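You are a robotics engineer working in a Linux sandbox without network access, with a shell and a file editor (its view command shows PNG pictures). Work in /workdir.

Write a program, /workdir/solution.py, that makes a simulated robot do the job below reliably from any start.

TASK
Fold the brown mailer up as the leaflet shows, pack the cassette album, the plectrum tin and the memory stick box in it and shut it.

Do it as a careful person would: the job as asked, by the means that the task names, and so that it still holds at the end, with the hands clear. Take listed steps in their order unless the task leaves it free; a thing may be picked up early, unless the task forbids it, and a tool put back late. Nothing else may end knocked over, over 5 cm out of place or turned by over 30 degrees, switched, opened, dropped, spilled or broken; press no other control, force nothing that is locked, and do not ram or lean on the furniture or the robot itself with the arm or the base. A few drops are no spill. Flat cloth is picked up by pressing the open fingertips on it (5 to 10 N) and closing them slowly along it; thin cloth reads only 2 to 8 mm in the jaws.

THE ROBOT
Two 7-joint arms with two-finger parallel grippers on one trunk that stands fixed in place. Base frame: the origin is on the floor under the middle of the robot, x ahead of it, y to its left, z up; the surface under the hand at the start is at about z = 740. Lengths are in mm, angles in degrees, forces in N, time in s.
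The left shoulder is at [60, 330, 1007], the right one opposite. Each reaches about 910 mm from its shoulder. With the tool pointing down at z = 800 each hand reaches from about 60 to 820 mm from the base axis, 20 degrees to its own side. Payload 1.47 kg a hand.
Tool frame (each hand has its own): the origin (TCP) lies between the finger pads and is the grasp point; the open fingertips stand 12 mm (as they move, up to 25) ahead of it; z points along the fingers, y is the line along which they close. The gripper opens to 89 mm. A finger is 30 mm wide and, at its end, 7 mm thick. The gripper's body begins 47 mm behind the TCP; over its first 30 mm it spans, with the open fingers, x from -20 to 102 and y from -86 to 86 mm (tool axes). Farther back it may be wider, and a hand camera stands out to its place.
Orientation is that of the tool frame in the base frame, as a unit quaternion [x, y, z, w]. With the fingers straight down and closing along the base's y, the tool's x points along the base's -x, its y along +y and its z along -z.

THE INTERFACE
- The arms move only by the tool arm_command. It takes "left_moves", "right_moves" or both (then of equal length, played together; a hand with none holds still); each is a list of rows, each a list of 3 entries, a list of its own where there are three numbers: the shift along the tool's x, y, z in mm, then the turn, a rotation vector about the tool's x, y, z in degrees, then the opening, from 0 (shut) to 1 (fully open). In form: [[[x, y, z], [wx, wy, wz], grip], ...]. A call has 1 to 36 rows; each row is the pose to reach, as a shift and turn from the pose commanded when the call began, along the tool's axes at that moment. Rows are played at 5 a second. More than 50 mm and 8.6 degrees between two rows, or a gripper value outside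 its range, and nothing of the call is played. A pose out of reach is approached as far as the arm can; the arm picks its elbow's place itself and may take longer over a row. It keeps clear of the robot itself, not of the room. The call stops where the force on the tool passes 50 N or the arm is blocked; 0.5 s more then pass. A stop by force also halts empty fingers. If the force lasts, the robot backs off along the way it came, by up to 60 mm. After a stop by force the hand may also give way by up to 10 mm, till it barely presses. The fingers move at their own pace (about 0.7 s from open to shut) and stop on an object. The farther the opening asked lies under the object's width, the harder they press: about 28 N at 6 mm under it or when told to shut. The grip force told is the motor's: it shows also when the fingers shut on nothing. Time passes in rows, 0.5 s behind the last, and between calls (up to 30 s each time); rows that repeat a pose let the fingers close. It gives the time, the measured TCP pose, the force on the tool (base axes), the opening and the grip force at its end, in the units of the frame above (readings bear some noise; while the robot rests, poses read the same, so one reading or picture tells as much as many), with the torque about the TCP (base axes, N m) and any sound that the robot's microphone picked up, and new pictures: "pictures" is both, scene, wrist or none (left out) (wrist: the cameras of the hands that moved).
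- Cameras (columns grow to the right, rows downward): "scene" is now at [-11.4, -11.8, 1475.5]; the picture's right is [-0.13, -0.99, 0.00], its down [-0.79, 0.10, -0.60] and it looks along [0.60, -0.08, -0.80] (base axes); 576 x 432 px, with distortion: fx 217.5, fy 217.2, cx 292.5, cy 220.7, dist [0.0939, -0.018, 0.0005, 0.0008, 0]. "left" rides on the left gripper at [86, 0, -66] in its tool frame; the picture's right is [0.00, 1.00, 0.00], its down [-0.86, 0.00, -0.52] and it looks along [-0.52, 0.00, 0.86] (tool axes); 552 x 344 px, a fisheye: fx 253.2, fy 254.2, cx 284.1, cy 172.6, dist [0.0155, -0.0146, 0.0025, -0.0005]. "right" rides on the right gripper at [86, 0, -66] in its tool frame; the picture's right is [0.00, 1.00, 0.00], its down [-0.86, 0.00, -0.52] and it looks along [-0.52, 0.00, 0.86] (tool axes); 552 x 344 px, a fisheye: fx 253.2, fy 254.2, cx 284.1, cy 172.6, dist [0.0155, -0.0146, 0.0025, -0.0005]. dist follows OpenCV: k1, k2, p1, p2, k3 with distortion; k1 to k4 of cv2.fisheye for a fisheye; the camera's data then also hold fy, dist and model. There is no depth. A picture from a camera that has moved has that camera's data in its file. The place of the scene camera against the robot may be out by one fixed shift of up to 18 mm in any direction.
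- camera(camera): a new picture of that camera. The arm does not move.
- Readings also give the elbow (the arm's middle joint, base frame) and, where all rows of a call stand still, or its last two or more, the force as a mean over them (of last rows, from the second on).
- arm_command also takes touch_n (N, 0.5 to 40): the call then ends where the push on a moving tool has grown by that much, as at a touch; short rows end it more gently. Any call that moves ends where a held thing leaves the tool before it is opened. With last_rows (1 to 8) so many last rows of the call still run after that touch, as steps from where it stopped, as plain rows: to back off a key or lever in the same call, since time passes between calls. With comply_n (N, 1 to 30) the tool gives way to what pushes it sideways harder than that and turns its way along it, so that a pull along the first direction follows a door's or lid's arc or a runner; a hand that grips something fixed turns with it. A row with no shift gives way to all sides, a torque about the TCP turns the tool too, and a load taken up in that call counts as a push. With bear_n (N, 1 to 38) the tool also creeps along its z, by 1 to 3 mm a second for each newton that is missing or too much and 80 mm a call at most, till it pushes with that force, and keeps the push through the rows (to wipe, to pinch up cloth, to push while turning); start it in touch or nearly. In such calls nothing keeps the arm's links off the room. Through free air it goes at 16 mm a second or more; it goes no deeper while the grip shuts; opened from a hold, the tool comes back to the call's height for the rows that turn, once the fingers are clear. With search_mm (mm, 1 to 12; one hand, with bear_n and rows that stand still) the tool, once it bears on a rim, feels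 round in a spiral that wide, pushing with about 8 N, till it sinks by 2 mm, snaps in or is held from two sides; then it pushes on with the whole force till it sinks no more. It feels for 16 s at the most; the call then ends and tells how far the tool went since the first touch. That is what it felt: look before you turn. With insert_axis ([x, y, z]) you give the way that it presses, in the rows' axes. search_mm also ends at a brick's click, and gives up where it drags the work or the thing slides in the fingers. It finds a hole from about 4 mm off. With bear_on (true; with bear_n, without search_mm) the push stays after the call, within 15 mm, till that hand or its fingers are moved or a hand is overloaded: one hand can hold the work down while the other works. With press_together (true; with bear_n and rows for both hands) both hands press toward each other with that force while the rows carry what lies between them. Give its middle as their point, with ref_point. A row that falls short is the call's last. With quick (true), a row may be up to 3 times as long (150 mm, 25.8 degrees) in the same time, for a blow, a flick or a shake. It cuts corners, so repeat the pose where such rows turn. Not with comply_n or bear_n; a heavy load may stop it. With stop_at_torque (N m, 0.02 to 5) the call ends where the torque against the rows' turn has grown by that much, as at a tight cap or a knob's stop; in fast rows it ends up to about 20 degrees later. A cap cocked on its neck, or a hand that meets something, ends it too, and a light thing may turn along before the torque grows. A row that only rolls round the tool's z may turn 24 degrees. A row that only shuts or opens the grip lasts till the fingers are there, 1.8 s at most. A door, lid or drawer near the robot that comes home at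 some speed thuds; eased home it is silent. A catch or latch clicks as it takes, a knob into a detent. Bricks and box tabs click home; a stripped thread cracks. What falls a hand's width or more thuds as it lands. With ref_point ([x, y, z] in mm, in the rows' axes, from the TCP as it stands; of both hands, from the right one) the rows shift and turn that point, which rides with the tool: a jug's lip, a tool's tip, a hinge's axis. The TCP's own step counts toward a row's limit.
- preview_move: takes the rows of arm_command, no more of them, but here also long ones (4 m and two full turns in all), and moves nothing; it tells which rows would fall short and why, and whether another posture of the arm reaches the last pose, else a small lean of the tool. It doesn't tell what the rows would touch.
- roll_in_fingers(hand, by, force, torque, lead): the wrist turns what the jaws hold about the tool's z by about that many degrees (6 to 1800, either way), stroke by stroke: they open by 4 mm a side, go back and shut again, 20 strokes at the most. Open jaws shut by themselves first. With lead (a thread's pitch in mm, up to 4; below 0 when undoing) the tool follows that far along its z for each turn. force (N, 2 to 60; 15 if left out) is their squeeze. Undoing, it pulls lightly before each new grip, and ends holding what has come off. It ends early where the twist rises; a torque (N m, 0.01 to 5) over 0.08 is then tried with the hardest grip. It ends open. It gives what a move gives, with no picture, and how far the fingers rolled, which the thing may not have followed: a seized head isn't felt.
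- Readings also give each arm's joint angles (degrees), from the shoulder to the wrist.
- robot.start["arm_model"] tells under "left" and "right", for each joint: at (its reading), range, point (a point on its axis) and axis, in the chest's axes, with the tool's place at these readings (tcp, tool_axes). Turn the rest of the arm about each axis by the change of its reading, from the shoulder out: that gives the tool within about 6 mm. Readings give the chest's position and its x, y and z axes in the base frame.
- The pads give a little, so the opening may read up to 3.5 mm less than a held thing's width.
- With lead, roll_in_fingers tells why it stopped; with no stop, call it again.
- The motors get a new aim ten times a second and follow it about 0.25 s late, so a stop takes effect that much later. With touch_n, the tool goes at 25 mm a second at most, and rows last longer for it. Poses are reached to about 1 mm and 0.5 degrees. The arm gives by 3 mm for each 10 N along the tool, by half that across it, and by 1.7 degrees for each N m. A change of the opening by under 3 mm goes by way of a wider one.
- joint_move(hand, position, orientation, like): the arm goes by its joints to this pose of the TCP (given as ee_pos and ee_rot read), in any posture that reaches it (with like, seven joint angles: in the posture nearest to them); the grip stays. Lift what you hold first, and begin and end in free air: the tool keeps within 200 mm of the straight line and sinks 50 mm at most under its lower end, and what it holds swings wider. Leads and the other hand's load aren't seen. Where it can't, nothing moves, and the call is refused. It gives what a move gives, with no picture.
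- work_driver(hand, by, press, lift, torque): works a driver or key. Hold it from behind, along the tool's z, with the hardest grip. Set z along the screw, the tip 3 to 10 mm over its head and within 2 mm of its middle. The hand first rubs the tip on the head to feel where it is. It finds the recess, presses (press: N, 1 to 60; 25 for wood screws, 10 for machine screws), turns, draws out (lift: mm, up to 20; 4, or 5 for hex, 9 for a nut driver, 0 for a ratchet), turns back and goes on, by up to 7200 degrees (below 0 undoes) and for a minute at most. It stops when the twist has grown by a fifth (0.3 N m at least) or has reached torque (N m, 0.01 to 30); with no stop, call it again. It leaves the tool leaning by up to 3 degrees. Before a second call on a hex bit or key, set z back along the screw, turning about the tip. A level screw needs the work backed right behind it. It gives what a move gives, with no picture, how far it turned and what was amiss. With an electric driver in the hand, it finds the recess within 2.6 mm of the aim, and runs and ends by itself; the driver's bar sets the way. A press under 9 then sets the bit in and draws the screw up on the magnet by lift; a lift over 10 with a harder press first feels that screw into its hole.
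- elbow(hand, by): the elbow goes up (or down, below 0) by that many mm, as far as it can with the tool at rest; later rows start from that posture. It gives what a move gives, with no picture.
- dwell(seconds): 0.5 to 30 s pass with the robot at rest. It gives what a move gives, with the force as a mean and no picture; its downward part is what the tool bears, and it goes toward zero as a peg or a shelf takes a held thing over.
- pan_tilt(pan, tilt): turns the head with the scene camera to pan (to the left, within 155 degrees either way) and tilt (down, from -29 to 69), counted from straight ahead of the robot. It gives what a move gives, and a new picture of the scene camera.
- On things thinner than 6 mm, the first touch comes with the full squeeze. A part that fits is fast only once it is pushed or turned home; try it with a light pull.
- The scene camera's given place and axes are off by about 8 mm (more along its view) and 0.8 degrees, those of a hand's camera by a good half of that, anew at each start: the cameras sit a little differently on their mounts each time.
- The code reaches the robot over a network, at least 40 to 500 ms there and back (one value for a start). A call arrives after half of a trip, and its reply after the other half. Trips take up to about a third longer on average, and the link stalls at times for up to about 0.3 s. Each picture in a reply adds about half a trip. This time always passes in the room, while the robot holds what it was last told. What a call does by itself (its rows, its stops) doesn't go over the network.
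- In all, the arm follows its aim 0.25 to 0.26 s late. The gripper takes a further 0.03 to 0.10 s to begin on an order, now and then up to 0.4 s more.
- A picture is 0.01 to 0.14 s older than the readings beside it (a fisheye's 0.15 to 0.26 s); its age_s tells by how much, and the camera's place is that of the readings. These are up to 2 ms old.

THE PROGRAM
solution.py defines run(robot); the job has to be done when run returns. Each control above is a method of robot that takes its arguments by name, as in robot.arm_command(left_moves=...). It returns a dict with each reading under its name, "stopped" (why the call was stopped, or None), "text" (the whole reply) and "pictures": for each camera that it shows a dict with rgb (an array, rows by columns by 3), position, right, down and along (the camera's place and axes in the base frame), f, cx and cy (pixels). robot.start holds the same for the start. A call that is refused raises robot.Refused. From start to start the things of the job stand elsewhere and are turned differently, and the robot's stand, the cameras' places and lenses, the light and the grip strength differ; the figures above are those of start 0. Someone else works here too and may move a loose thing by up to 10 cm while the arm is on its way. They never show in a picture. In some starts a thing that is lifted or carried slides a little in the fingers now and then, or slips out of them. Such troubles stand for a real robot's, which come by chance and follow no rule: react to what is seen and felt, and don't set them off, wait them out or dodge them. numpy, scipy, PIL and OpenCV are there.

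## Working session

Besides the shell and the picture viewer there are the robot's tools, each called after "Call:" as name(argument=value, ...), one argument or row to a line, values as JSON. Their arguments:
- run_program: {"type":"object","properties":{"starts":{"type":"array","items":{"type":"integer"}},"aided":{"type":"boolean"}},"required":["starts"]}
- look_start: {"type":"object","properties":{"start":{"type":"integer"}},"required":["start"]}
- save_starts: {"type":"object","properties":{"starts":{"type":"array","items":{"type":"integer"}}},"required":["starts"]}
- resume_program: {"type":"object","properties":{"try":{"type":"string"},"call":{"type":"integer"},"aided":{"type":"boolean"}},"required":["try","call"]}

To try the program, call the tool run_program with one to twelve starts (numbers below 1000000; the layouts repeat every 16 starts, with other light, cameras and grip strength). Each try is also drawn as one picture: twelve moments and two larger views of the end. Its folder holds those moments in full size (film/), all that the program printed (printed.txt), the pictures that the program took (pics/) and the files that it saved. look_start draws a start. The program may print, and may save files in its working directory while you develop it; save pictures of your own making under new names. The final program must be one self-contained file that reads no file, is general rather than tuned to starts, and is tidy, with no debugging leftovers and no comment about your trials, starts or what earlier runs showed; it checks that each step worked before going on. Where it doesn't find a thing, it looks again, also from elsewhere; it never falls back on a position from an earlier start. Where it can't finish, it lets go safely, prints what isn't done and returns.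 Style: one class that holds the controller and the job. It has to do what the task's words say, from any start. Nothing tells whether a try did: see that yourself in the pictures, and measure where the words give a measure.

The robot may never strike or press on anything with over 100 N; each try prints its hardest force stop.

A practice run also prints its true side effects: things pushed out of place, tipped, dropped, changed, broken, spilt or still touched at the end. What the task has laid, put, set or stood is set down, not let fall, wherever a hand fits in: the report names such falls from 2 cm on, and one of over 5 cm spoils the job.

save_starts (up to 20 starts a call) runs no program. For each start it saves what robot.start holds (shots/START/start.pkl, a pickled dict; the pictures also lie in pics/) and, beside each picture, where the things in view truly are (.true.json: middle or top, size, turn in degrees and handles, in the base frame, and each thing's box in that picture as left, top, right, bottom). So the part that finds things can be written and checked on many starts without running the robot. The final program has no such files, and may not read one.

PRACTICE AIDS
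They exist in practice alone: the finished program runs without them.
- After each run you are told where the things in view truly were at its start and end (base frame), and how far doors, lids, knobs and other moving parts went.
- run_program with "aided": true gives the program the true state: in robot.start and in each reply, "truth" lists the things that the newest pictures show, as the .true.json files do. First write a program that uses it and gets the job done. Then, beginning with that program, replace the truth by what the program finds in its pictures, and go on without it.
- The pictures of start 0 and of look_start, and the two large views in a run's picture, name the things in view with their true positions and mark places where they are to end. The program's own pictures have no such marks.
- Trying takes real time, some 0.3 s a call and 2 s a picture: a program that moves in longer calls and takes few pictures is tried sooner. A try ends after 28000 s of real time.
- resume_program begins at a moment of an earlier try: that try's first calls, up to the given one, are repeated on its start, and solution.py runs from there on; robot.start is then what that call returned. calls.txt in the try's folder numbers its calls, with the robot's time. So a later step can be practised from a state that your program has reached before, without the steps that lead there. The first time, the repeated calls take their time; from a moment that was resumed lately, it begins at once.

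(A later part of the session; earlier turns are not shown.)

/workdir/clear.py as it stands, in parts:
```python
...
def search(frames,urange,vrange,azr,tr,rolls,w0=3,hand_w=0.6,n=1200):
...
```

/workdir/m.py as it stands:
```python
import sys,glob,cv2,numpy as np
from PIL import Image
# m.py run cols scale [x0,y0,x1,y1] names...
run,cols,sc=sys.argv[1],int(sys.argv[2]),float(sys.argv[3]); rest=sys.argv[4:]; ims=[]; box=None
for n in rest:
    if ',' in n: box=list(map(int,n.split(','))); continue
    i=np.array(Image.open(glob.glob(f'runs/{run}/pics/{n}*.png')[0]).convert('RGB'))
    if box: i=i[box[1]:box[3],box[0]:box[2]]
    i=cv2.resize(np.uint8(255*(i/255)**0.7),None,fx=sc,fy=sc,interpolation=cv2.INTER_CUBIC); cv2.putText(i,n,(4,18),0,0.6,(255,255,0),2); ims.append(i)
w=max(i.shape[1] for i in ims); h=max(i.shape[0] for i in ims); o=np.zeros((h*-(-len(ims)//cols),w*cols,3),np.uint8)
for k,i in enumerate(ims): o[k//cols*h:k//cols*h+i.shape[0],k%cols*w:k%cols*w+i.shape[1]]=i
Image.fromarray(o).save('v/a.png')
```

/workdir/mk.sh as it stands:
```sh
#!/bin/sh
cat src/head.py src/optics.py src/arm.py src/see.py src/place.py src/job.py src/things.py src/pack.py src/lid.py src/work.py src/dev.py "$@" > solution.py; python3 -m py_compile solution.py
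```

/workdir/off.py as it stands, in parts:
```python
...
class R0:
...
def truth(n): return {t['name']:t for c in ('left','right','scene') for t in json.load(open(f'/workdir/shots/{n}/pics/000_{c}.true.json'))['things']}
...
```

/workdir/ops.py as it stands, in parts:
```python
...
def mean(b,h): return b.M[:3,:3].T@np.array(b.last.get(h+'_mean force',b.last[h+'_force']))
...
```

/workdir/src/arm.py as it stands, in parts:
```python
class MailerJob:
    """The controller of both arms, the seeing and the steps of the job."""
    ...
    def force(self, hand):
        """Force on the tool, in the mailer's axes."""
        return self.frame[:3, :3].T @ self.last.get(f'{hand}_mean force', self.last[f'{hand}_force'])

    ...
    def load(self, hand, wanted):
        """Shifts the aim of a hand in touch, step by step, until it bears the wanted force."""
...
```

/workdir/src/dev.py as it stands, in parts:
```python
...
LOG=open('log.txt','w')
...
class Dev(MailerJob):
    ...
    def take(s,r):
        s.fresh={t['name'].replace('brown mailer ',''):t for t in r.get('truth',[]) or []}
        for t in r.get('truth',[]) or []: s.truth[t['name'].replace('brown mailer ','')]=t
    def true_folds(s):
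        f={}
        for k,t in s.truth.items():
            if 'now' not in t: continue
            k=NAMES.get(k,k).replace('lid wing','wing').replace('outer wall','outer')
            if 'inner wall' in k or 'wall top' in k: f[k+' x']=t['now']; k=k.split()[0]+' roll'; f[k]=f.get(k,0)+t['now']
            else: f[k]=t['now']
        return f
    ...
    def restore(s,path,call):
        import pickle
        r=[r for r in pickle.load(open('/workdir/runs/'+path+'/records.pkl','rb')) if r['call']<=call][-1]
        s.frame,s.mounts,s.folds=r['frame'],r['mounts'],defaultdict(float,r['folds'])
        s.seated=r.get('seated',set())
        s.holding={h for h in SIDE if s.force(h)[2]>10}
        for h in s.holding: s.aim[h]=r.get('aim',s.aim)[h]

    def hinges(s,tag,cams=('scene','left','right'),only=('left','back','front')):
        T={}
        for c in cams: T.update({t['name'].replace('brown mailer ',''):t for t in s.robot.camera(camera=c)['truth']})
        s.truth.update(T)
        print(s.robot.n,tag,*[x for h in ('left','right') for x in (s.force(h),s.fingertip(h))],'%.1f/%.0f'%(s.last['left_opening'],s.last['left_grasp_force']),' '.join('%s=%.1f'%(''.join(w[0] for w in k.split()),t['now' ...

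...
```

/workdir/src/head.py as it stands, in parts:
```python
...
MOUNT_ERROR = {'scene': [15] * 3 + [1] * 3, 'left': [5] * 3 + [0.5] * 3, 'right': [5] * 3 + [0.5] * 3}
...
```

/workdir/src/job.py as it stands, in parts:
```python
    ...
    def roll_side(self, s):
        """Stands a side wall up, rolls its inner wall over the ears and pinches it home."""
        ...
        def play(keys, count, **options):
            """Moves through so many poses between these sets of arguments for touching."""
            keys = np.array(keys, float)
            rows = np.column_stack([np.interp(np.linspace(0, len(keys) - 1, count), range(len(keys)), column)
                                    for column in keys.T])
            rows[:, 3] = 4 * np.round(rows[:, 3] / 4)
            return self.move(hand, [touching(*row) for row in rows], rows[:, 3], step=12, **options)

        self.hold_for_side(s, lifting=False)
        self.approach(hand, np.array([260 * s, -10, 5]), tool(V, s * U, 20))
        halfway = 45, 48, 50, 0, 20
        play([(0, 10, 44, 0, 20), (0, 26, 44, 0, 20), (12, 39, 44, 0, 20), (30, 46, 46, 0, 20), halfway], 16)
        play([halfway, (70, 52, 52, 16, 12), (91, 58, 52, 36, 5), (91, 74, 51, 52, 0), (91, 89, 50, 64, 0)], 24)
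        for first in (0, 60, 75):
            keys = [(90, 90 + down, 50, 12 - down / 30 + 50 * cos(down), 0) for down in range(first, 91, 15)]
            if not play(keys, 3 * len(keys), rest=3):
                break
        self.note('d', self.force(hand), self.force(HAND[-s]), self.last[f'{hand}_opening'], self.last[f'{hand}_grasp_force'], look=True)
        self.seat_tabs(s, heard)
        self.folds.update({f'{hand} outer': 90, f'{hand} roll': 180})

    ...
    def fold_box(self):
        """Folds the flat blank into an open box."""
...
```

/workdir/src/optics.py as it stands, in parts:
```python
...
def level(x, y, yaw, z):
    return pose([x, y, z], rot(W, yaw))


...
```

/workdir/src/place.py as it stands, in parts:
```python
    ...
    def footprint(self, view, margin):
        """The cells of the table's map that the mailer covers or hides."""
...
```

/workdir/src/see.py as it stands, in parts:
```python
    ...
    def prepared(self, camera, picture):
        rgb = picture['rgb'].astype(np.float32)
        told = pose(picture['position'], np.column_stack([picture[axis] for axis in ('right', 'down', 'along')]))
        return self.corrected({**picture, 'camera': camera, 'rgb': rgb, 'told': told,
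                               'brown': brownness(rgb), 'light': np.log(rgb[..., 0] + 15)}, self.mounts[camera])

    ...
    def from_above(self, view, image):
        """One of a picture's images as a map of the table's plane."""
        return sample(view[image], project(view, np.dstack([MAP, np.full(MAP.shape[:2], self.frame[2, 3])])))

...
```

View /workdir/v/a.png

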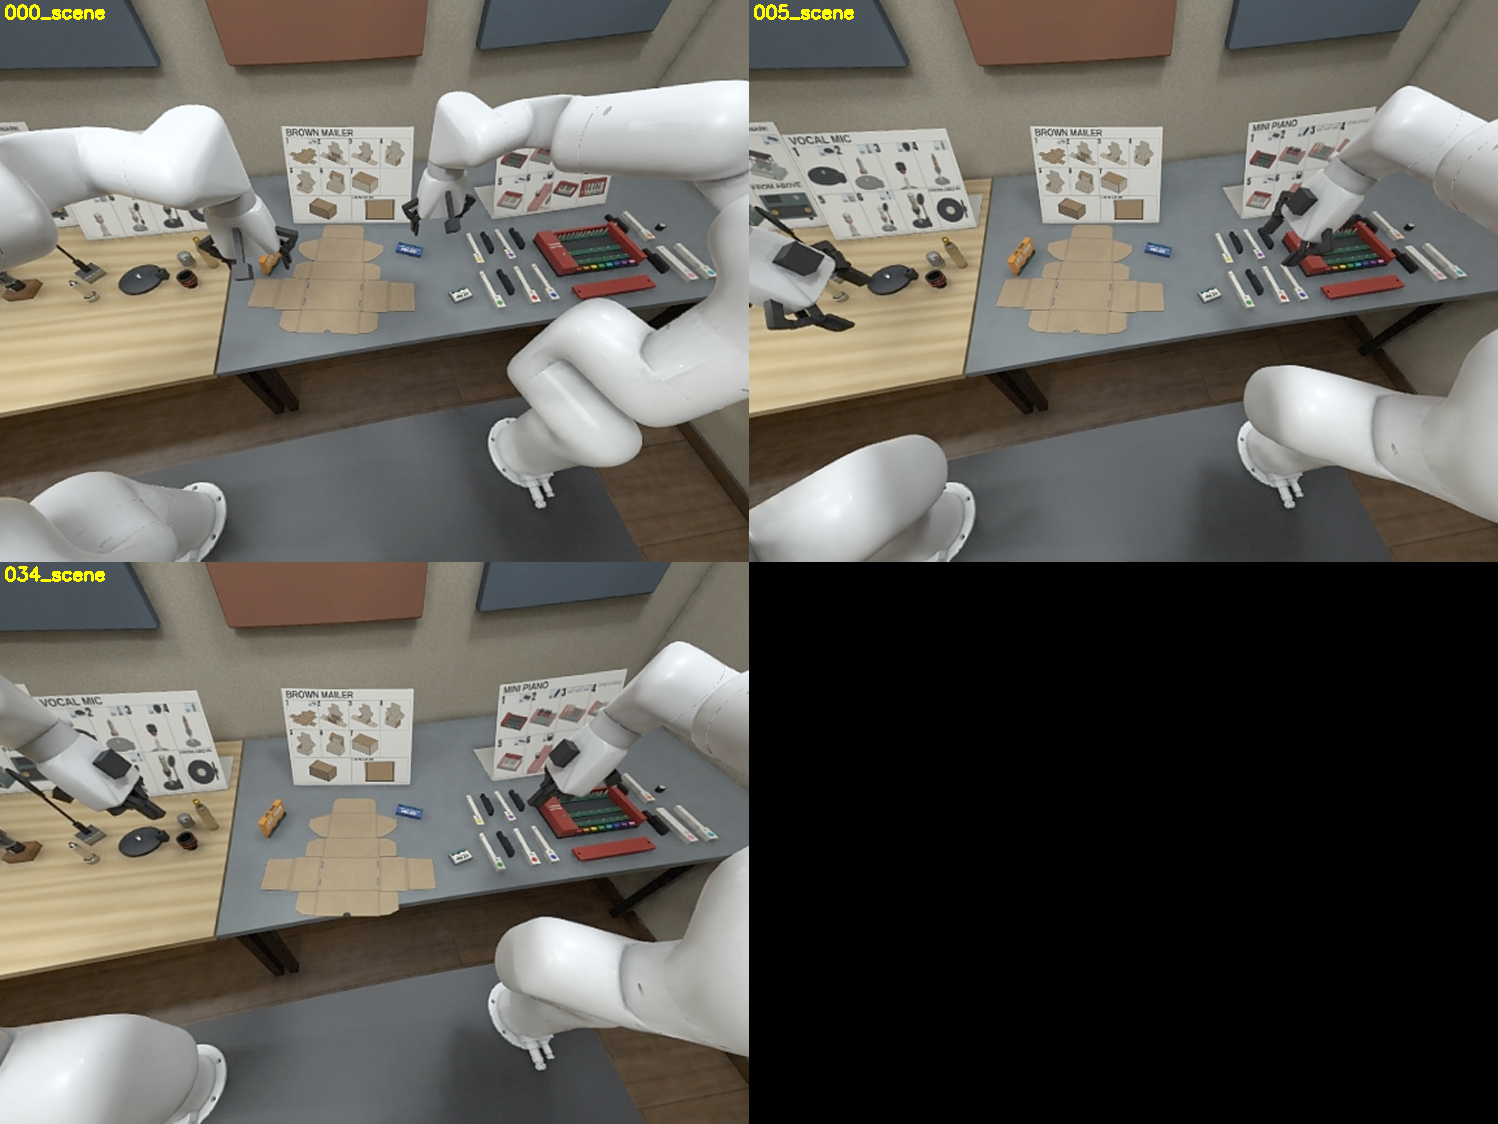

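```bash
cd /workdir; for s in 21 30 31; do echo == $s; sed -n '/seen scene white/,/hand/p' runs/093_start$s/log.txt | grep -v "orange 17" | cut -c1-100 ; done; grep -h "packed" runs/08[6]*/log.txt runs/093*/log.txt | awk '{print $3,$NF}' | sort -k1,1 -k2,2n | tr '\n' ' '; echo; echo == 27; tail -32 runs/093_start27/log.txt | cut -c1-150
```

```text
== 21
408   seen scene white 16 62/61 [302.5 273.5   0. ]
412   seen right white 16 64/56 [303.4 270.    0. ]
414   seen right white 16 45/35 [302.3 268.9   0. ]
417 picked 33.1 0.2 [-0.1 -0.1  0.1]
packing the plectrum tin: the fingers did not close on the thing
428 packed plectrum tin 16
432   seen scene white 16 58/59 [380.2 326.2   0. ]
436   seen right white 16 59/59 [377.  320.5   0. ]
438   seen right white 16 54/42 [376.8 317.7   0. ]
441 picked 41.9 24.7 [ 0.  -0.3  0.1]
442 carried 41.9 [-0.1  0.6 -1. ]
447 down 0.6 [ 0.  -0.7  0.7] 41.9
454 packed plectrum tin 1596
458   seen scene blue 16 83/83 [302.5  60.6   0. ]
462   seen right blue 16 52/67 [303.   59.7   0. ]
464   seen right blue 16 52/64 [303.4  59.1   0. ]
467 picked 39.3 21.9 [-0.1 -0.   0.1]
468 carried 39.3 [-0.1  0.1 -0.5]
473 down 0.1 [-0.3  0.2 -0.5] 39.3
480 packed memory stick box 2596
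484   seen scene orange 69 76/79 [-280.4  131.9    0. ]
488   seen left orange 69 67/90 [-281.   131.6    0. ]
490   seen left orange 69 77/82 [-281.5  132.1    0. ]
493 picked 17.2 23.0 [-0.  -0.  -0.1]
packing the cassette album: the thing slipped out of the fingers
506 packed cassette album 0
514   seen left orange 69 38/37 [-326.3  121.8    0. ]
516   seen left orange 69 21/33 [-298.9  140.4    0. ]
519 picked 68.8 23.7 [-0.1  0.1  0.3]
520 carried 68.8 [ 0.5  0.5 -0.2]
525 down -0.0 [ 0.1 -0.2  0.2] 68.8
529 packed cassette album 3676
529 hand 1 0.0 9.4
== 30
474   seen scene white 16 65/68 [262.2 268.1   0. ]
478   seen right white 16 69/60 [263.4 274.9   0. ]
480   seen right white 16 66/53 [263.6 275.1   0. ]
483 picked 42.0 23.2 [-0.1  0.  -0.1]
484 carried 42.0 [-0.6 -0.1  0.5]
489 down -0.1 [0.4 0.3 0.2] 42.0
496 packed plectrum tin 1536
500   seen scene blue 16 89/87 [316.8  35.3   0. ]
504   seen right blue 16 53/67 [321.3  37.8   0. ]
506   seen right blue 16 69/69 [321.3  38.    0. ]
509 picked 39.4 27.1 [ 0.1  0.1 -0.2]
510 carried 39.4 [ 1.   0.1 -0.9]
515 down 4.5 [ 0.2 -0.2 -0.7] 39.4
522 packed memory stick box 1956
526   seen scene orange 69 71/76 [-250.9  221.5    0. ]
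530   seen left orange 69 68/46 [-254.4  220.5    0. ]
532   seen left orange 69 59/77 [-254.4  220.5    0. ]
535 picked 17.0 24.5 [ 0.2 -0.1 -0.1]
packing the cassette album: the thing slipped out of the fingers
548 packed cassette album 0
552   seen scene orange 69 71/76 [-268.8  224.7    0. ]
556   seen left orange 69 64/85 [-272.9  221.7    0. ]
558   seen left orange 69 82/78 [-272.3  222.1    0. ]
561 picked 17.3 24.0 [ 0.1 -0.1 -0.1]
562 carried 17.3 [ 0.1 -0.4 -0.5]
567 down 0.1 [-0.3 -0.   1. ] 16.8
573 packed cassette album 2332
573 hand 1 0.0 0.0
== 31
456   seen scene white 16 62/58 [214.2 105.6   0. ]
460   seen right white 16 65/56 [219.3 103.8   0. ]
462   seen right white 16 58/53 [219.6 104.    0. ]
465 picked 41.8 27.1 [-0.1 -0.1  0.2]
466 carried 41.8 [-0.7 -0.5 -0.1]
471 down 0.7 [-0.7  0.3  0.1] 41.8
477 packed plectrum tin 1612
481   seen scene blue 16 83/85 [ 271.9 -127.     0. ]
485   seen right blue 16 57/69 [ 270.7 -129.3    0. ]
487   seen right blue 16 60/66 [ 271.1 -128.7    0. ]
490 picked 39.2 27.1 [-0.   0.1  0.3]
491 carried 39.2 [-0.   0.9  1. ]
496 down -0.3 [ 0.4 -1.2  0.4] 39.2
500 packed memory stick box 2124
504   seen scene orange 69 81/78 [-214.3  215.2    0. ]
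508   seen left orange 69 76/41 [-214.2  217.     0. ]
510   seen left orange 69 65/49 [-214.1  217.4    0. ]
513 picked 17.3 21.6 [0.2 0.1 0.2]
514 carried 16.8 [-0.6 -0.2 -1.2]
518 down 16.1 [ 0.2 -1.3  1.4] 16.8
519 firmer 15.7 [-0.5 -1.6  1.4] 16.8
524 down 15.9 [ 0.  -0.8  1.2] 16.8
525 firmer 15.8 [-1.2 -0.4  0.4] 16.8
529 down 0.1 [-0.6  0.9 -0.5] 16.8
536 packed cassette album 0
540   seen scene orange 69 82/78 [-213.6  212.     0. ]
looking for the cassette album: a place is out of the reach of the left arm
543   seen scene orange 69 84/78 [-213.4  212.3    0. ]
546   seen left orange 69 84/59 [-213.1  213.3    0. ]
548   seen left orange 69 79/43 [-213.   214.2    0. ]
551 picked 17.1 21.3 [ 0.   0.  -0.2]
552 carried 17.1 [-0.5 -0.1 -0.4]
557 down 14.3 [0.4 0.2 0. ] 16.6
558 firmer 13.5 [0.4 0.2 1.4] 16.6
564 down 13.6 [-0.3 -1.   0.4] 16.6
565 firmer 13.5 [0.6 0.1 0.9] 16.6
569 down 0.7 [-1.3 -0.4 -0.8] 16.6
576 packed cassette album 0
580   seen scene orange 69 83/79 [-213.   211.6    0. ]
584   seen left orange 69 78/41 [-213.2  212.3    0. ]
588   seen left orange 69 78/66 [-212.9  212.9    0. ]
591 picked 17.2 21.5 [ 0.  -0.3  0.1]
592 carried 17.2 [-0.8 -0.7 -0.9]
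597 down 12.3 [-0.2  0.3 -0.2] 16.7
598 firmer 12.0 [1.1 0.5 1.2] 16.7
604 down 12.4 [ 0.4 -0.  -1.2] 16.7
605 firmer 12.0 [ 0.6 -1.1 -0.4] 16.7
609 down 0.3 [ 0.2 -0.6  0.1] 16.7
616 packed cassette album 0
620   seen scene orange 69 83/77 [-213.1  210.7    0. ]
624   seen left orange 69 78/39 [-213.1  211.4    0. ]
626   seen left orange 69 68/48 [-213.1  211.6    0. ]
629 picked 17.3 21.2 [ 0.1 -0.1  0.2]
630 carried 17.3 [-0.3 -0.6 -0.6]
635 down 15.7 [ 1.3 -0.   1. ] 17.3
636 firmer 15.9 [-1.6 -1.5  2.7] 16.9
642 down -0.3 [-0.3 -0.5 -0.8] 16.9
649 packed cassette album 1564
649 hand -1 0.7 0.0
cassette 0 cassette 0 cassette 0 cassette 0 cassette 0 cassette 0 cassette 0 cassette 0 cassette 0 cassette 0 cassette 0 cassette 0 cassette 0 cassette 0 cassette 0 cassette 0 cassette 0 cassette 392 cassette 1564 cassette 1748 cassette 2112 cassette 2332 cassette 2460 cassette 2804 cassette 3676 is shut. is shut. is shut. is shut. is shut. is shut. is shut. is shut. memory 1428 memory 1608 memory 1696 memory 1772 memory 1956 memory 2056 memory 2124 memory 2324 memory 2560 memory 2596 plectrum 16 plectrum 1456 plectrum 1520 plectrum 1536 plectrum 1560 plectrum 1564 plectrum 1596 plectrum 1612 plectrum 1616 plectrum 2044 plectrum 2224 
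== 27
216 LOOK t=424 q=0.31 [423.8  86.5 -91.4] b=80 l=-92 fp=8 rbe=-35 lbe=-36
243 peak [-0.9 -1.1 10.9] [-30.9 -20.6  32.5]
248 LOOK t=480 q=0.40 [427.8  88.2 -90.8] f=89 rfe=-13 lfe=-13
253 peak [ 0.7  0.3 -0.1] [ 0.  -1.3 26.2] 79.1
258 LOOK t=504 q=0.40 [426.2  88.  -90.9] f=78 rfe=77
263 peak [ 0.1 -1.1  0.1] [ 0.  -1.4 25.9] 79.1
268 LOOK t=530 q=0.42 [426.4  87.3 -91. ] b=82 rbe=86
291 peak [-0.8  0.7 -0.1] [-0.6 -1.  27.2] 80.1
296 LOOK t=578 q=0.39 [428.4  85.3 -90.8] f=72 lfe=81
301 peak [-0.3 -0.7  0.5] [-0.5 -1.2 27. ] 80.1
306 LOOK t=603 q=0.39 [428.9  85.  -90.8] b=74 lbe=81
315 LOOK t=617 q=0.40 [430.4  85.1 -91.2] f=89
322 peak [-0.6  5.4  2.6] [-77.8  70.4  84.8]
328 LOOK t=642 q=0.41 [424.9  85.3 -89.9] b=82 l=-87
355 LOOK t=687 q=0.31 [426.3  87.1 -89.7] lr=22
379 d [0.5 0.4 1.4] [-0.6 -0.7 25.4] 7.9 0.0
386 load [ 0.3  1.1 20.8] [-84.  -11.7  12.4] 8.5 [-0.9 -0.4 25. ]
388 load [-0.2  1.  28.8] [-83.6 -11.4  11.9] 8.5 [-0.5 -0.9 24.8]
402 load [-2.  -0.2 23.3] [-84.1 -11.9  11.6] 8.2 [1.6 1.9 0.9]
403 load [-1.1 -1.5 30.2] [-84.4 -11.7  11.4] 8.2 [1.9 1.8 1.5]
405 load [-0.5 -1.4 35.4] [-84.5 -11.9  11.1] 8.2 [1.8 1.9 1.5]
407 load [-0.5  1.3 40.7] [-84.4 -12.   11. ] 8.2 [1.8 1.9 2. ]
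416 load [-0.5 -2.  24.5] [-85.4 -12.   12.1] 3.4 [-0.3  1.3  2.3]
418 load [-0.8 -1.1 30.4] [-85.4 -11.9  11.8] 3.4 [0.  0.5 2.5]
421 load [ 0.4 -0.7 37.3] [-85.4 -11.8  11.5] 3.4 [-0.4  0.4  2.6]
427 load [ 0.6  0.5 39.7] [-84.7 -12.   10.8] 3.4 [-1.3  0.4  2.4]
436 load [ 0.1  3.3 20.5] [-83.9  -7.3  11.2] 7.8 [-0.2  0.2  2.9]
441 load [-0.7 -0.5 32.7] [-83.6  -5.9  10.4] 7.8 [-0.5  0.6  3.1]
444 load [-0.4 -0.5 37.8] [-83.5  -5.9  10.3] 7.8 [-0.9  0.2  2.8]
445 load [ 0.7 -1.3 41.3] [-83.5  -5.8  10.3] 7.8 [-1.1 -0.1  2.9]
456 LOOK t=842 q=0.39 [442.5 107.2 -75.2] lo=2 b=77 f=86
Stopped, as rolling the left wall did not work. Not done: fold the mailer up, pack the plectrum tin, pack the memory stick box, pack the cassette albu
```

```bash
cd /workdir; sed -n '354,382p' runs/093_start27/calls.txt | tr '\n' ';'; python3 - <<'EOF'
import pickle
print([r['call'] for r in pickle.load(open('/workdir/runs/093_start27/records.pkl','rb'))][-8:])
EOF
cat > x19.py <<'EOF'

def print(*a,loud=False):
    builtins.print(*a,file=LOG,flush=True)
    if loud or isinstance(a[0],str) and a[0][0].isalpha(): builtins.print(*a)
class D2(Dev):
    def move(s,hand,poses,opening=None,**o):
        if len(poses) in (16,24):
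            for k in range(0,len(poses),4):
                r=super().move(hand,poses[k:k+4],opening[k:k+4],**o); s.hinges(str(k+4),cams=('scene',),only=('left',))
            if len(poses)==24: raise SystemExit
            return r
        return super().move(hand,poses,opening,**o)
def run(robot):
    j=D2(robot)
    j.restore('093_start27',355); j.base=355
    j.hinges('start')
    try: j.roll_side(-1)
    except SystemExit: pass
EOF
./mk.sh x19.py
```

```text
354 686.7 s camera;355 686.8 s camera;356 689.1 s arm_command;357 690.9 s arm_command;358 692.7 s joint_move;359 692.8 s camera;360 692.9 s camera;361 692.9 s camera;362 694.5 s joint_move;363 696.3 s arm_command;364 697.9 s arm_command;365 699.8 s arm_command;366 701.8 s arm_command;367 703.3 s arm_command;368 704.9 s arm_command;369 706.2 s arm_command;370 707.6 s arm_command;371 709.0 s arm_command;372 709.0 s camera;373 709.1 s camera;374 712.1 s joint_move;375 713.8 s arm_command;376 715.4 s arm_command;377 720.9 s arm_command;378 726.3 s arm_command;379 731.7 s arm_command;380 733.7 s arm_command;381 735.2 s arm_command;382 736.8 s arm_command;[315, 328, 334, 344, 355, 361, 373, 456]
```

Call:
resume_program(
  try="093_start27",
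  call=355,
  aided=true,
)

```text
start 27: the program ran to its end; ended at 731 s after 43 calls; force stops 0; side effects: order box right side is still touched; order box left inner is still touched; picture: runs/094_start27/film.png
truly, at the start (base frame, mm): brown mailer middle [495.0, 123.0, 741.0], turned -66.0 degrees; cassette album middle [624.0, 366.0, 774.0], turned -32.0 degrees; brown mailer inside top [499.0, 125.0, 743.0], turned -66.0 degrees; plectrum tin middle [563.0, -237.0, 748.0], turned 140.0 degrees; memory stick box middle [466.0, -198.0, 748.0], turned 44.0 degrees; brown mailer left outer wall middle [443.0, 238.0, 741.0], turned to -0.0 degrees (shut 90.0, open 0.0); brown mailer left wall top middle [426.0, 275.0, 741.0], turned to 0.0 degrees (shut 90.0, open 0.0); brown mailer left back ear middle [534.0, 262.0, 741.0], turned to 0.0 degrees (shut 90.0, open 0.0); brown mailer left inner wall middle [410.0, 312.0, 741.0], turned to 0.0 degrees (shut 90.0, open 0.0); brown mailer left front ear middle [366.0, 185.0, 741.0], turned to -0.0 degrees (shut 90.0, open 0.0); brown mailer back wall middle [581.0, 162.0, 741.0], turned to -0.0 degrees (shut 90.0, open 0.0); brown mailer right front ear middle [457.0, -16.0, 741.0], turned to -0.0 degrees (shut 90.0, open 0.0); brown mailer left lid wing middle [621.0, 296.0, 741.0], turned to 0.0 degrees (shut 90.0, open 0.0); brown mailer front wall middle [410.0, 84.0, 741.0], turned to -0.0 degrees (shut 90.0, open 0.0); brown mailer right inner wall middle [581.0, -65.0, 741.0], turned to 0.0 degrees (shut 90.0, open 0.0); brown mailer right wall top middle [565.0, -29.0, 741.0], turned to 0.0 degrees (shut 90.0, open 0.0)
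truly, at the end (base frame, mm): brown mailer middle [424.0, 85.0, 741.0], turned -90.0 degrees; cassette album middle [624.0, 366.0, 774.0], turned -32.0 degrees; brown mailer inside top [428.0, 85.0, 743.0], turned -90.0 degrees; plectrum tin middle [563.0, -237.0, 748.0], turned 140.0 degrees; memory stick box middle [465.0, -202.0, 748.0], turned 44.0 degrees; brown mailer right wall top middle [423.0, -82.0, 741.0], turned to 1.2 degrees (shut 90.0, open 0.0); brown mailer right outer wall middle [423.0, -41.0, 741.0], turned to -0.1 degrees (shut 90.0, open 0.0); brown mailer right inner wall middle [423.0, -122.0, 742.0], turned to -0.1 degrees (shut 90.0, open 0.0); brown mailer right front ear middle [388.0, -4.0, 780.0], turned to 78.7 degrees (shut 90.0, open 0.0); brown mailer left front ear middle [390.0, 174.0, 780.0], turned to 81.3 degrees (shut 90.0, open 0.0); brown mailer right back ear middle [462.0, -1.0, 782.0], turned to 87.1 degrees (shut 90.0, open 0.0); brown mailer left inner wall middle [425.0, 213.0, 804.0], turned to 106.7 degrees (shut 90.0, open 0.0); brown mailer left back ear middle [464.0, 174.0, 782.0], turned to 81.2 degrees (shut 90.0, open 0.0); brown mailer left outer wall middle [425.0, 206.0, 760.0], turned to 29.9 degrees (shut 90.0, open 0.0); brown mailer front wall middle [364.0, 86.0, 779.0], turned to 84.7 degrees (shut 90.0, open 0.0); brown mailer left wall top middle [425.0, 241.0, 781.0], turned to 9.5 degrees (shut 90.0, open 0.0)
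truly, parts that move: brown mailer left outer wall turns from 90 (shut) to 0 (open) degrees: -0 at the start, -0.3 to 49.8 on the way, 29.9 at the end; brown mailer left wall top turns from 90 (shut) to 0 (open) degrees: 0 at the start, 0 to 13.1 on the way, 9.5 at the end; brown mailer left back ear turns from 90 (shut) to 0 (open) degrees: 0 at the start, -64.7 to 140.2 on the way, 81.2 at the end; brown mailer left inner wall turns from 90 (shut) to 0 (open) degrees: 0 at the start, -0.1 to 106.7 on the way, 106.7 at the end; brown mailer left front ear turns from 90 (shut) to 0 (open) degrees: -0 at the start, -27.8 to 141.1 on the way, 81.3 at the end; brown mailer back wall turns from 90 (shut) to 0 (open) degrees: -0 at the start, -0.1 to 157.1 on the way, 79.1 at the end; brown mailer right front ear turns from 90 (shut) to 0 (open) degrees: -0 at the start, -27.8 to 136.3 on the way, 78.7 at the end; brown mailer left lid wing turns from 90 (shut) to 0 (open) degrees: 0 at the start, 0 to 163.1 on the way, 90.1 at the end
3 start [-0.1  0.4 -0.4] [-249.4   10.   260.3] [ 2.8 -1.  26.8] [26.4 -5.7  4. ] 0.0/23 bw=79.2 fw=88.5 lbe=81.2 lfe=81.1 low=0.0
25 4 [-0.3  1.1  1.1] [-242.5  -10.1    2.1] [ 1.4 -1.1 26.6] [141.5  -2.9   8.6] 0.0/23 liw=22.2 low=-0.0 lwt=0.3
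27 8 [-1.1  0.1  1.2] [-223.   -10.1   40.1] [ 0.9 -1.4 26.9] [141.5  -3.    8.5] 0.0/23 lbe=81.2 lfe=81.1 liw=36.8 low=5.2 lwt=6.6
29 12 [-1.3 -0.3 -0.3] [-184.3  -11.    84.4] [ 0.3 -1.7 26.5] [141.5  -3.1   8.5] 0.0/23 lbe=81.2 lfe=81.1 liw=53.1 low=14.1 lwt=13.1
31 16 [-1.2 -0.4 -0.8] [-147.8  -10.1  110.4] [ 0.5 -1.9 26.3] [141.5  -3.1   8.5] 0.0/23 lbe=81.2 lfe=81.1 liw=74.4 low=15.3 lwt=12.7
33 4 [-2.8 -0.5  1.2] [-122.9   -9.7  120.3] [-0.2 -1.6 26.1] [141.5  -3.1   8.5] 7.3/0 lbe=81.2 lfe=81.1 liw=79.3 low=30.7 lwt=11.5
35 8 [-1.1 -0.9 -0.1] [-90.3  -9.  122.6] [ 0.4 -2.4 25.1] [141.5  -3.1   8.5] 20.1/0 lbe=81.2 lfe=82.2 liw=70.7 low=48.0 lwt=8.2
37 12 [-0.7 -1.9  1.6] [-66.   -9.7 114.2] [ 0.3 -2.1 27. ] [141.5  -3.    8.5] 35.8/0 lbe=81.2 lfe=82.2 liw=81.8 low=49.8 lwt=10.5
39 16 [0.2 0.9 0.6] [-61.8 -10.3 106.2] [ 0.4 -2.4 26.8] [141.5  -3.1   8.5] 44.2/0 lbe=81.2 lfe=81.3 liw=90.4 low=46.0 lwt=10.3
41 20 [-0.8  0.4  0.4] [-64.  -10.5  98.7] [ 1.3 -2.7 25.2] [141.5  -3.    8.5] 56.1/1 lbe=81.2 lfe=81.3 liw=98.0 low=38.0 lwt=9.8
43 24 [-0.7  0.4  0.6] [-66.5 -10.6  88.9] [ 0.5 -2.3 25.9] [141.5  -3.    8.5] 64.0/0 lbe=81.2 lfe=81.3 liw=106.7 low=29.9 lwt=9.5
```

```bash
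cd /workdir; python3 - <<'EOF'
def sub(p,a,b):
    t=open(p).read(); assert t.count(a)==1,(p,a); open(p,'w').write(t.replace(a,b))
sub('src/job.py',"""        halfway = 45, 48, 50, 0, 20
        play([(0, 10, 44, 0, 20), (0, 26, 44, 0, 20), (12, 39, 44, 0, 20), (30, 46, 46, 0, 20), halfway], 16)
        play([halfway, (70, 52, 52, 16, 12), (91, 58, 52, 36, 5), (91, 74, 51, 52, 0), (91, 89, 50, 64, 0)], 24)
""","""        halfway = 45, 54, 24, 0, 24
        play([(0, 10, 44, 0, 20), (0, 26, 44, 0, 20), (9, 43, 30, 0, 20), (25, 54, 24, 0, 24), halfway], 16)
        play([halfway, (72, 54, 30, 0, 16), (91, 58, 46, 32, 5), (91, 74, 51, 52, 0), (91, 89, 50, 64, 0)], 24)
""")
sub('x19.py',"cams=('scene',),only=('left',))","cams=('scene',),only=('left','front','back')); print('   tilt',s.truth['brown mailer']['tilt'],s.truth['brown mailer']['centre'][2])")
EOF
./mk.sh x19.py
```

```text
(no output)
```

Call:
resume_program(
  try="093_start27",
  call=355,
  aided=true,
)

```text
start 27: the program ran to its end; ended at 733 s after 44 calls; force stops 0; side effects: order box right side is still touched; order box left inner is still touched; picture: runs/095_start27/film.png
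truly, at the start (base frame, mm): brown mailer middle [495.0, 123.0, 741.0], turned -66.0 degrees; cassette album middle [624.0, 366.0, 774.0], turned -32.0 degrees; brown mailer inside top [499.0, 125.0, 743.0], turned -66.0 degrees; plectrum tin middle [563.0, -237.0, 748.0], turned 140.0 degrees; memory stick box middle [466.0, -198.0, 748.0], turned 44.0 degrees; brown mailer left outer wall middle [443.0, 238.0, 741.0], turned to -0.0 degrees (shut 90.0, open 0.0); brown mailer left wall top middle [426.0, 275.0, 741.0], turned to 0.0 degrees (shut 90.0, open 0.0); brown mailer left back ear middle [534.0, 262.0, 741.0], turned to 0.0 degrees (shut 90.0, open 0.0); brown mailer left inner wall middle [410.0, 312.0, 741.0], turned to 0.0 degrees (shut 90.0, open 0.0); brown mailer left front ear middle [366.0, 185.0, 741.0], turned to -0.0 degrees (shut 90.0, open 0.0); brown mailer back wall middle [581.0, 162.0, 741.0], turned to -0.0 degrees (shut 90.0, open 0.0); brown mailer right front ear middle [457.0, -16.0, 741.0], turned to -0.0 degrees (shut 90.0, open 0.0); brown mailer left lid wing middle [621.0, 296.0, 741.0], turned to 0.0 degrees (shut 90.0, open 0.0); brown mailer front wall middle [410.0, 84.0, 741.0], turned to -0.0 degrees (shut 90.0, open 0.0); brown mailer right inner wall middle [581.0, -65.0, 741.0], turned to 0.0 degrees (shut 90.0, open 0.0); brown mailer right wall top middle [565.0, -29.0, 741.0], turned to 0.0 degrees (shut 90.0, open 0.0)
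truly, at the end (base frame, mm): brown mailer middle [424.0, 85.0, 741.0], turned -90.0 degrees; cassette album middle [624.0, 366.0, 774.0], turned -32.0 degrees; brown mailer inside top [428.0, 85.0, 743.0], turned -90.0 degrees; plectrum tin middle [563.0, -237.0, 748.0], turned 140.0 degrees; memory stick box middle [465.0, -202.0, 748.0], turned 44.0 degrees; brown mailer right outer wall middle [423.0, -41.0, 741.0], turned to -0.1 degrees (shut 90.0, open 0.0); brown mailer right wall top middle [423.0, -82.0, 741.0], turned to 1.1 degrees (shut 90.0, open 0.0); brown mailer left inner wall middle [424.0, 141.0, 822.0], turned to 84.8 degrees (shut 90.0, open 0.0); brown mailer left wall top middle [425.0, 179.0, 820.0], turned to 10.3 degrees (shut 90.0, open 0.0); brown mailer right inner wall middle [423.0, -122.0, 742.0], turned to -0.1 degrees (shut 90.0, open 0.0); brown mailer right front ear middle [388.0, -4.0, 780.0], turned to 78.7 degrees (shut 90.0, open 0.0); brown mailer left front ear middle [390.0, 171.0, 780.0], turned to 88.8 degrees (shut 90.0, open 0.0); brown mailer right back ear middle [463.0, -1.0, 782.0], turned to 87.1 degrees (shut 90.0, open 0.0); brown mailer left outer wall middle [425.0, 176.0, 779.0], turned to 85.9 degrees (shut 90.0, open 0.0); brown mailer left back ear middle [464.0, 171.0, 782.0], turned to 88.3 degrees (shut 90.0, open 0.0); brown mailer front wall middle [364.0, 86.0, 778.0], turned to 84.4 degrees (shut 90.0, open 0.0)
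truly, parts that move: brown mailer left outer wall turns from 90 (shut) to 0 (open) degrees: -0 at the start, -0 to 85.9 on the way, 85.9 at the end; brown mailer left wall top turns from 90 (shut) to 0 (open) degrees: 0 at the start, 0 to 13.4 on the way, 10.3 at the end; brown mailer left back ear turns from 90 (shut) to 0 (open) degrees: 0 at the start, 0 to 88.3 on the way, 88.3 at the end; brown mailer left inner wall turns from 90 (shut) to 0 (open) degrees: 0 at the start, 0 to 84.8 on the way, 84.8 at the end; brown mailer left front ear turns from 90 (shut) to 0 (open) degrees: -0 at the start, -0 to 88.8 on the way, 88.8 at the end; brown mailer back wall turns from 90 (shut) to 0 (open) degrees: -0 at the start, -0 to 79.2 on the way, 79.1 at the end; brown mailer right front ear turns from 90 (shut) to 0 (open) degrees: -0 at the start, -0 to 78.7 on the way, 78.7 at the end; brown mailer left lid wing turns from 90 (shut) to 0 (open) degrees: 0 at the start, 0 to 90.1 on the way, 90.1 at the end
3 start [-0.3  1.2  1.2] [-249.3    9.9  260.1] [ 3.3 -1.2 25.9] [26.5 -5.6  4.2] 0.1/23 bw=79.2 fw=88.5 lbe=81.2 lfe=81.1 low=0.0
26 4 [-0.2 -0.2  0. ] [-243.1  -10.3    2.5] [ 0.6 -0.7 26. ] [139.7  -2.4   8.8] 0.1/22 bw=79.1 fw=88.5 liw=22.2 low=0.0 lwt=0.4
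28 8 [-2.3  0.5  0.2] [-222.8  -10.2   25.6] [ 0.2 -0.9 26.1] [139.8  -2.5   8.8] 0.1/23 fw=88.5 lbe=81.2 lfe=81.1 liw=37.7 low=2.1 lwt=6.7
30 12 [-1.3 -0.1  0.6] [-183.   -10.3   57.8] [ 0.6 -1.9 26.9] [139.8  -2.5   8.8] 0.1/22 fw=88.5 lbe=81.2 lfe=81.1 liw=54.5 low=14.0 lwt=13.4
32 16 [-1.4  1.2  0.7] [-145.1  -10.4   83.2] [-0.1 -0.8 25.4] [139.8  -2.5   8.8] 0.1/23 fw=88.5 lbe=81.2 lfe=81.1 liw=79.0 low=24.9 lwt=13.0
34 4 [-1.5  0.4  0.5] [-122.9  -10.4   99. ] [-0.  -0.7 25.1] [139.8  -2.5   8.8] 0.1/23 lbe=81.2 lfe=82.4 liw=71.3 low=45.7 lwt=9.8
36 8 [-1.  -0.5  0.9] [-92.3  -9.2 108.4] [ 0.2 -2.3 26.4] [139.8  -2.5   8.8] 8.1/0 fw=84.7 lbe=82.5 lfe=85.3 liw=68.4 low=65.2 lwt=8.0
38 12 [-0.8  0.3  0.8] [-66.5  -9.2 110.7] [-0.  -1.4 25.3] [139.8  -2.5   8.8] 27.6/0 fw=84.4 lbe=86.8 lfe=87.9 liw=66.5 low=80.5 lwt=7.7
40 16 [0.9 1.  0.8] [-63.7  -9.9 106.2] [-0.1 -1.6 26.2] [139.8  -2.5   8.8] 44.1/0 fw=84.4 lbe=87.8 lfe=88.5 liw=70.4 low=84.1 lwt=8.4
42 20 [-0.6  1.3  1.2] [-63.8  -9.2  98.5] [ 0.6 -0.9 26.5] [139.8  -2.5   8.8] 56.2/0 fw=84.4 lbe=88.3 lfe=88.8 liw=76.6 low=85.6 lwt=9.5
44 24 [0.3 1.2 1.2] [-66.6  -9.6  88.4] [-0.2 -1.8 25.6] [139.8  -2.5   8.8] 64.1/0 fw=84.4 lbe=88.3 lfe=88.8 liw=84.8 low=85.9 lwt=10.3
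```

```bash
cd /workdir; grep -h "lr=\|rr=" runs/093_start30/log.txt runs/093_start21/log.txt; cat > x19.py <<'EOF'

def print(*a,loud=False):
    builtins.print(*a,file=LOG,flush=True)
    if loud or isinstance(a[0],str) and a[0][0].isalpha(): builtins.print(*a)
class D2(Dev):
    def move(s,hand,poses,opening=None,**o):
        if len(poses) in (16,24) and opening is not None:
            out=[]
            for k in range(0,len(poses),4):
                r=super().move(hand,poses[k:k+4],opening[k:k+4],**o); s.take(s.robot.camera(camera='scene')); f=s.true_folds()
                out.append('%.0f/%.0f(%.0f)'%(f[hand+' outer'],f[hand+' roll'],np.linalg.norm(s.force(hand))))
            print(hand,*out)
            return r
        return super().move(hand,poses,opening,**o)
    def note(s,*a,look=False):
        super().note(*a)
        if a[0] in ('d','load'): print(a[0],*[np.round(x) for x in a[1:]],s.clicks)
def run(robot):
    j=D2(robot)
    run,call=ARGS
    j.restore(run,call); j.base=call
    j.fold_box(); j.hinges('end',only=('left','right','back','front'))
EOF
c=$(grep -h "lr=" runs/093_start30/log.txt | tail -1 | cut -d' ' -f1); echo "ARGS='093_start30',$c" > args.py; ./mk.sh args.py x19.py; cat args.py
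```

```text
377 LOOK t=803 q=0.33 [418.7   7.1 -93.5] lr=24
446 LOOK t=928 q=0.43 [420.3   5.6 -93.6] rr=21
310 LOOK t=614 q=0.32 [408.1  70.1 -98.2] lr=21
381 LOOK t=734 q=0.41 [408.4  70.9 -98.3] rr=18
ARGS='093_start30',377
```

Call:
resume_program(
  try="093_start30",
  call=377,
  aided=true,
)

```text
start 30: the program ran to its end; ended at 1030 s after 143 calls; force stops 0; side effects: none; picture: runs/096_start30/film.png
truly, at the start (base frame, mm): brown mailer middle [479.0, -59.0, 741.0], turned -74.0 degrees; cassette album middle [657.0, 246.0, 774.0], turned -42.0 degrees; brown mailer inside top [482.0, -58.0, 743.0], turned -74.0 degrees; plectrum tin middle [677.0, -274.0, 748.0], turned -96.0 degrees; memory stick box middle [436.0, -316.0, 748.0], turned 82.0 degrees; brown mailer left wall top middle [432.0, 101.0, 741.0], turned to 0.0 degrees (shut 90.0, open 0.0); brown mailer left inner wall middle [420.0, 140.0, 741.0], turned to 0.0 degrees (shut 90.0, open 0.0); brown mailer left outer wall middle [443.0, 62.0, 741.0], turned to -0.0 degrees (shut 90.0, open 0.0); brown mailer left back ear middle [536.0, 73.0, 741.0], turned to 0.0 degrees (shut 90.0, open 0.0); green-dot piano key middle [420.0, -440.0, 748.0], turned -88.0 degrees; brown mailer left front ear middle [359.0, 21.0, 741.0], turned to -0.0 degrees (shut 90.0, open 0.0); brown mailer right inner wall middle [537.0, -257.0, 741.0], turned to 0.0 degrees (shut 90.0, open 0.0); black piano key middle [440.0, -492.0, 753.0], turned -89.0 degrees; brown mailer right wall top middle [526.0, -219.0, 741.0], turned to 0.0 degrees (shut 90.0, open 0.0); brown mailer right front ear middle [421.0, -191.0, 741.0], turned to -0.0 degrees (shut 90.0, open 0.0); brown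 mailer left lid wing middle [627.0, 94.0, 741.0], turned to 0.0 degrees (shut 90.0, open 0.0)
truly, at the end (base frame, mm): brown mailer middle [419.0, 8.0, 741.0], turned -93.0 degrees; cassette album middle [657.0, 246.0, 774.0], turned -42.0 degrees; brown mailer inside top [423.0, 7.0, 743.0], turned -93.0 degrees; plectrum tin middle [677.0, -274.0, 748.0], turned -96.0 degrees; memory stick box middle [436.0, -316.0, 748.0], turned 82.0 degrees; brown mailer right wall top middle [414.0, -77.0, 817.0], turned to 79.2 degrees (shut 90.0, open 0.0); brown mailer left wall top middle [425.0, 93.0, 817.0], turned to 79.3 degrees (shut 90.0, open 0.0); brown mailer left lid wing middle [533.0, 78.0, 848.0], turned to 90.4 degrees (shut 90.0, open 0.0); brown mailer right lid wing middle [523.0, -76.0, 848.0], turned to 89.9 degrees (shut 90.0, open 0.0); brown mailer right outer wall middle [414.0, -81.0, 779.0], turned to 89.7 degrees (shut 90.0, open 0.0); brown mailer left outer wall middle [425.0, 96.0, 779.0], turned to 89.7 degrees (shut 90.0, open 0.0); brown mailer right inner wall middle [414.0, -74.0, 781.0], turned to 100.1 degrees (shut 90.0, open 0.0); brown mailer left inner wall middle [424.0, 89.0, 781.0], turned to 100.1 degrees (shut 90.0, open 0.0); brown mailer right front ear middle [379.0, -75.0, 780.0], turned to 89.5 degrees (shut 90.0, open 0.0); brown mailer left front ear middle [390.0, 95.0, 780.0], turned to 89.5 degrees (shut 90.0, open 0.0); green-dot piano key middle [420.0, -440.0, 748.0], turned -88.0 degrees
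truly, parts that move: brown mailer left wall top turns from 90 (shut) to 0 (open) degrees: 0 at the start, 0 to 80.2 on the way, 79.3 at the end; brown mailer left inner wall turns from 90 (shut) to 0 (open) degrees: 0 at the start, -0.1 to 122.5 on the way, 100.1 at the end; brown mailer left outer wall turns from 90 (shut) to 0 (open) degrees: -0 at the start, -0.3 to 90.4 on the way, 89.7 at the end; brown mailer left back ear turns from 90 (shut) to 0 (open) degrees: 0 at the start, -64 to 141.1 on the way, 89.5 at the end; brown mailer left front ear turns from 90 (shut) to 0 (open) degrees: -0 at the start, -27.8 to 140.3 on the way, 89.5 at the end; brown mailer right inner wall turns from 90 (shut) to 0 (open) degrees: 0 at the start, -0.1 to 122 on the way, 100.1 at the end; brown mailer right wall top turns from 90 (shut) to 0 (open) degrees: 0 at the start, 0 to 80.2 on the way, 79.2 at the end; brown mailer right front ear turns from 90 (shut) to 0 (open) degrees: -0 at the start, -27.8 to 137.5 on the way, 89.5 at the end
left -0/23(1) 3/42(1) 13/68(1) 22/93(2)
left 42/85(1) 62/81(1) 76/80(1) 80/84(1) 81/92(2) 80/100(1)
d [ 0. -4. 10.] [-0. -2. 28.] 11.0 10.0 0
load [ 1. -0. 25.] [-83.  -9.  19.] 9.0 [-1. -1. 28.] 0
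load [ 0. -0. 30.] [-83.  -9.  18.] 9.0 [-0. -1. 29.] 0
load [ 0.  0. 22.] [-84. -10.  17.] 10.0 [2. 1. 2.] 2
right -0/20(2) 3/42(2) 15/65(2) 37/73(2)
right 54/68(1) 77/56(1) 90/58(1) 90/71(2) 89/84(2) 89/92(2)
d [ 1. -1.  8.] [-1. -0. 25.] 10.0 6.0 2
load [ 0. -0. 23.] [84. -9. 17.] 10.0 [-0.  0. 25.] 4
143 end [-0.6 -0.4  0.3] [-249.6   11.1  260.3] [ 0.8  0.2 -1. ] [250.6  12.2 260.2] 0.1/22 lfe=89.5 liw=100.1 low=89.7 lwt=79.3 rfe=89.5 riw=100.1 row=89.7 rwt=79.2
```

```bash
cd /workdir; cat > ld.py <<'EOF'
from off import *
import glob,os
def pic(run,name):
    p=glob.glob(f'/workdir/runs/{run}/pics/{name}*.png')[0]; d=json.load(open(p[:-3]+'json')); d['rgb']=np.array(Image.open(p).convert('RGB')); return d
def names(run,cam): return sorted((os.path.basename(p)[:-4] for p in glob.glob(f'/workdir/runs/{run}/pics/*_{cam}.png')),key=lambda n:int(n.split('_')[0]))
EOF
cat > o20.py <<'EOF'
from ld import *
for n in sorted(map(int,os.listdir('shots'))):
    j=MailerJob(R0(n)); m=truth(n)['brown mailer']; j.frame=level(*m['centre'][:2],m['yaw'],740); out=[]
    for c in MOUNT_ERROR:
        v=j.prepared(c,j.last['pictures'][c]); b=j.from_above(v,'brown'); rgb=j.from_above(v,'rgb')
        card=cv2.erode(np.uint8(j.footprint(v,0)),np.ones((9,9)))>0; ring=j.footprint(v,50)&~j.footprint(v,20)
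        ok=rgb[...,0]>45
        out.append('%s %.2f/%.2f'%(c[0],np.nanpercentile(b[card&ok],65) if (card&ok).any() else np.nan,np.nanmedian(b[ring&ok]) if (ring&ok).any() else np.nan))
    print(n,*out,end=' | ')
j=MailerJob(R0(6)); j.frame=level(470,-12,-100,740); v=j.prepared('scene',pic('093_start22','034')); b=j.from_above(v,'brown')
print('\n22:',np.nanmedian(b[j.footprint(v,0)]),np.nanmedian(b[j.footprint(v,50)&~j.footprint(v,20)]),j.search(v,[0]))
EOF
python3 o20.py 2>&1 | tail -5
```

```text
0 s 0.69/0.07 l 0.69/0.07 r 0.61/0.01 | 1 s 0.72/0.11 l 0.71/0.10 r 0.69/0.09 | 2 s 0.75/0.16 l 0.71/0.11 r 0.59/-0.01 | 3 s 0.82/0.21 l 0.76/0.14 r 0.77/0.15 | 4 s 0.81/0.20 l 0.70/0.09 r 0.73/0.12 | 5 s 0.67/0.05 l 0.67/0.04 r 0.64/0.02 | 6 s 0.61/0.02 l 0.56/-0.04 r 0.52/-0.06 | 7 s 0.60/-0.02 l 0.64/0.01 r 0.63/0.01 | 8 s 0.74/0.14 l 0.74/0.14 r 0.76/0.19 | 9 s 0.66/0.04 l 0.73/0.11 r 0.68/0.06 | 10 s 0.77/0.18 l 0.82/0.23 r 0.81/0.21 | 11 s 0.75/0.14 l 0.91/0.31 r 0.70/0.10 | 12 s 0.62/-0.00 l 0.71/0.09 r 0.57/-0.05 | 13 s 0.68/0.07 l 0.92/0.32 r 0.67/0.06 | 14 s 0.68/0.07 l 0.66/0.05 r 0.66/0.04 | 15 s 0.69/0.08 l 0.73/0.13 r 0.72/0.11 | 
22: 0.4928413 -0.11108195 0.35842404
```

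```bash
cd /workdir; tail -12 runs/093_start21/log.txt | cut -c1-150; python3 m.py 093_start21 3 2.6 180,60,400,330 $(ls runs/093_start21/pics | grep png | sort -n | tail -3 | sed 's/.png//'); cat >> o20.py <<'EOF'
L=[]
for n in range(16):
    j=MailerJob(R0(n)); m=truth(n)['brown mailer']; j.frame=level(*m['centre'][:2],m['yaw'],740)
    for c in MOUNT_ERROR:
        v=j.prepared(c,j.last['pictures'][c]); b=j.from_above(v,'brown'); rgb=j.from_above(v,'rgb')
        card=(cv2.erode(np.uint8(j.footprint(v,0)),np.ones((9,9)))>0)&(b>0.4)
        L.append(np.median(rgb[card],axis=0))
L=np.array(L); print(np.median(L,0),L.min(0),L.max(0)); Q=np.log(L); Q-=Q.mean(1,keepdims=True); print(100*Q.mean(0),100*Q.std(0))
EOF
python3 o20.py 2>&1 | tail -2
```

```text
578 peak [-0.1  1.1  1.9] [-4.3  0.3 23.5]
579 returned [1.7 0.1 0.3] [-4.3  0.  23.8]
585 LOOK t=1097 q=0.35 [411.2  70.3 -96.8] l=-29 fp=63
591 led [ 0.  -1.8  0.7] [ 25.1 -13.6  95.5]
592 down [-0.3 -0.1  1.8] [ 25.  -37.   66.9]
599 pressed [ 1.  -1.2 10. ] [ 26.8 -39.   61. ]
608 LOOK t=1157 q=0.51 [409.9  67.3 -96.7] l=95 fp=111
617 squeezed [0.1 4.9 0.2] [28.4 71.3 69.3] [-0.2 -5.3  3.1] [ 27.9 -70.5  68. ]
625 LOOK t=1188 q=0.47 [411.   68.3 -96.8] f=90 b=90 l=93
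660 tops [-0.4  0.5 31.4] [81.5  0.2 75.6] [-0.1 -0.8 32.8] [-80.9   0.5  77.5]
668 LOOK t=1254 q=0.47 [409.9  66.6 -96.8] l=94
The mailer is folded, packed and shut.
[149.2 120.5  83.4] [112.   90.   62.3] [211.1 167.5 113.9]
[ 27.1   4.1 -31.2] [3.4 0.9 3.5]
```

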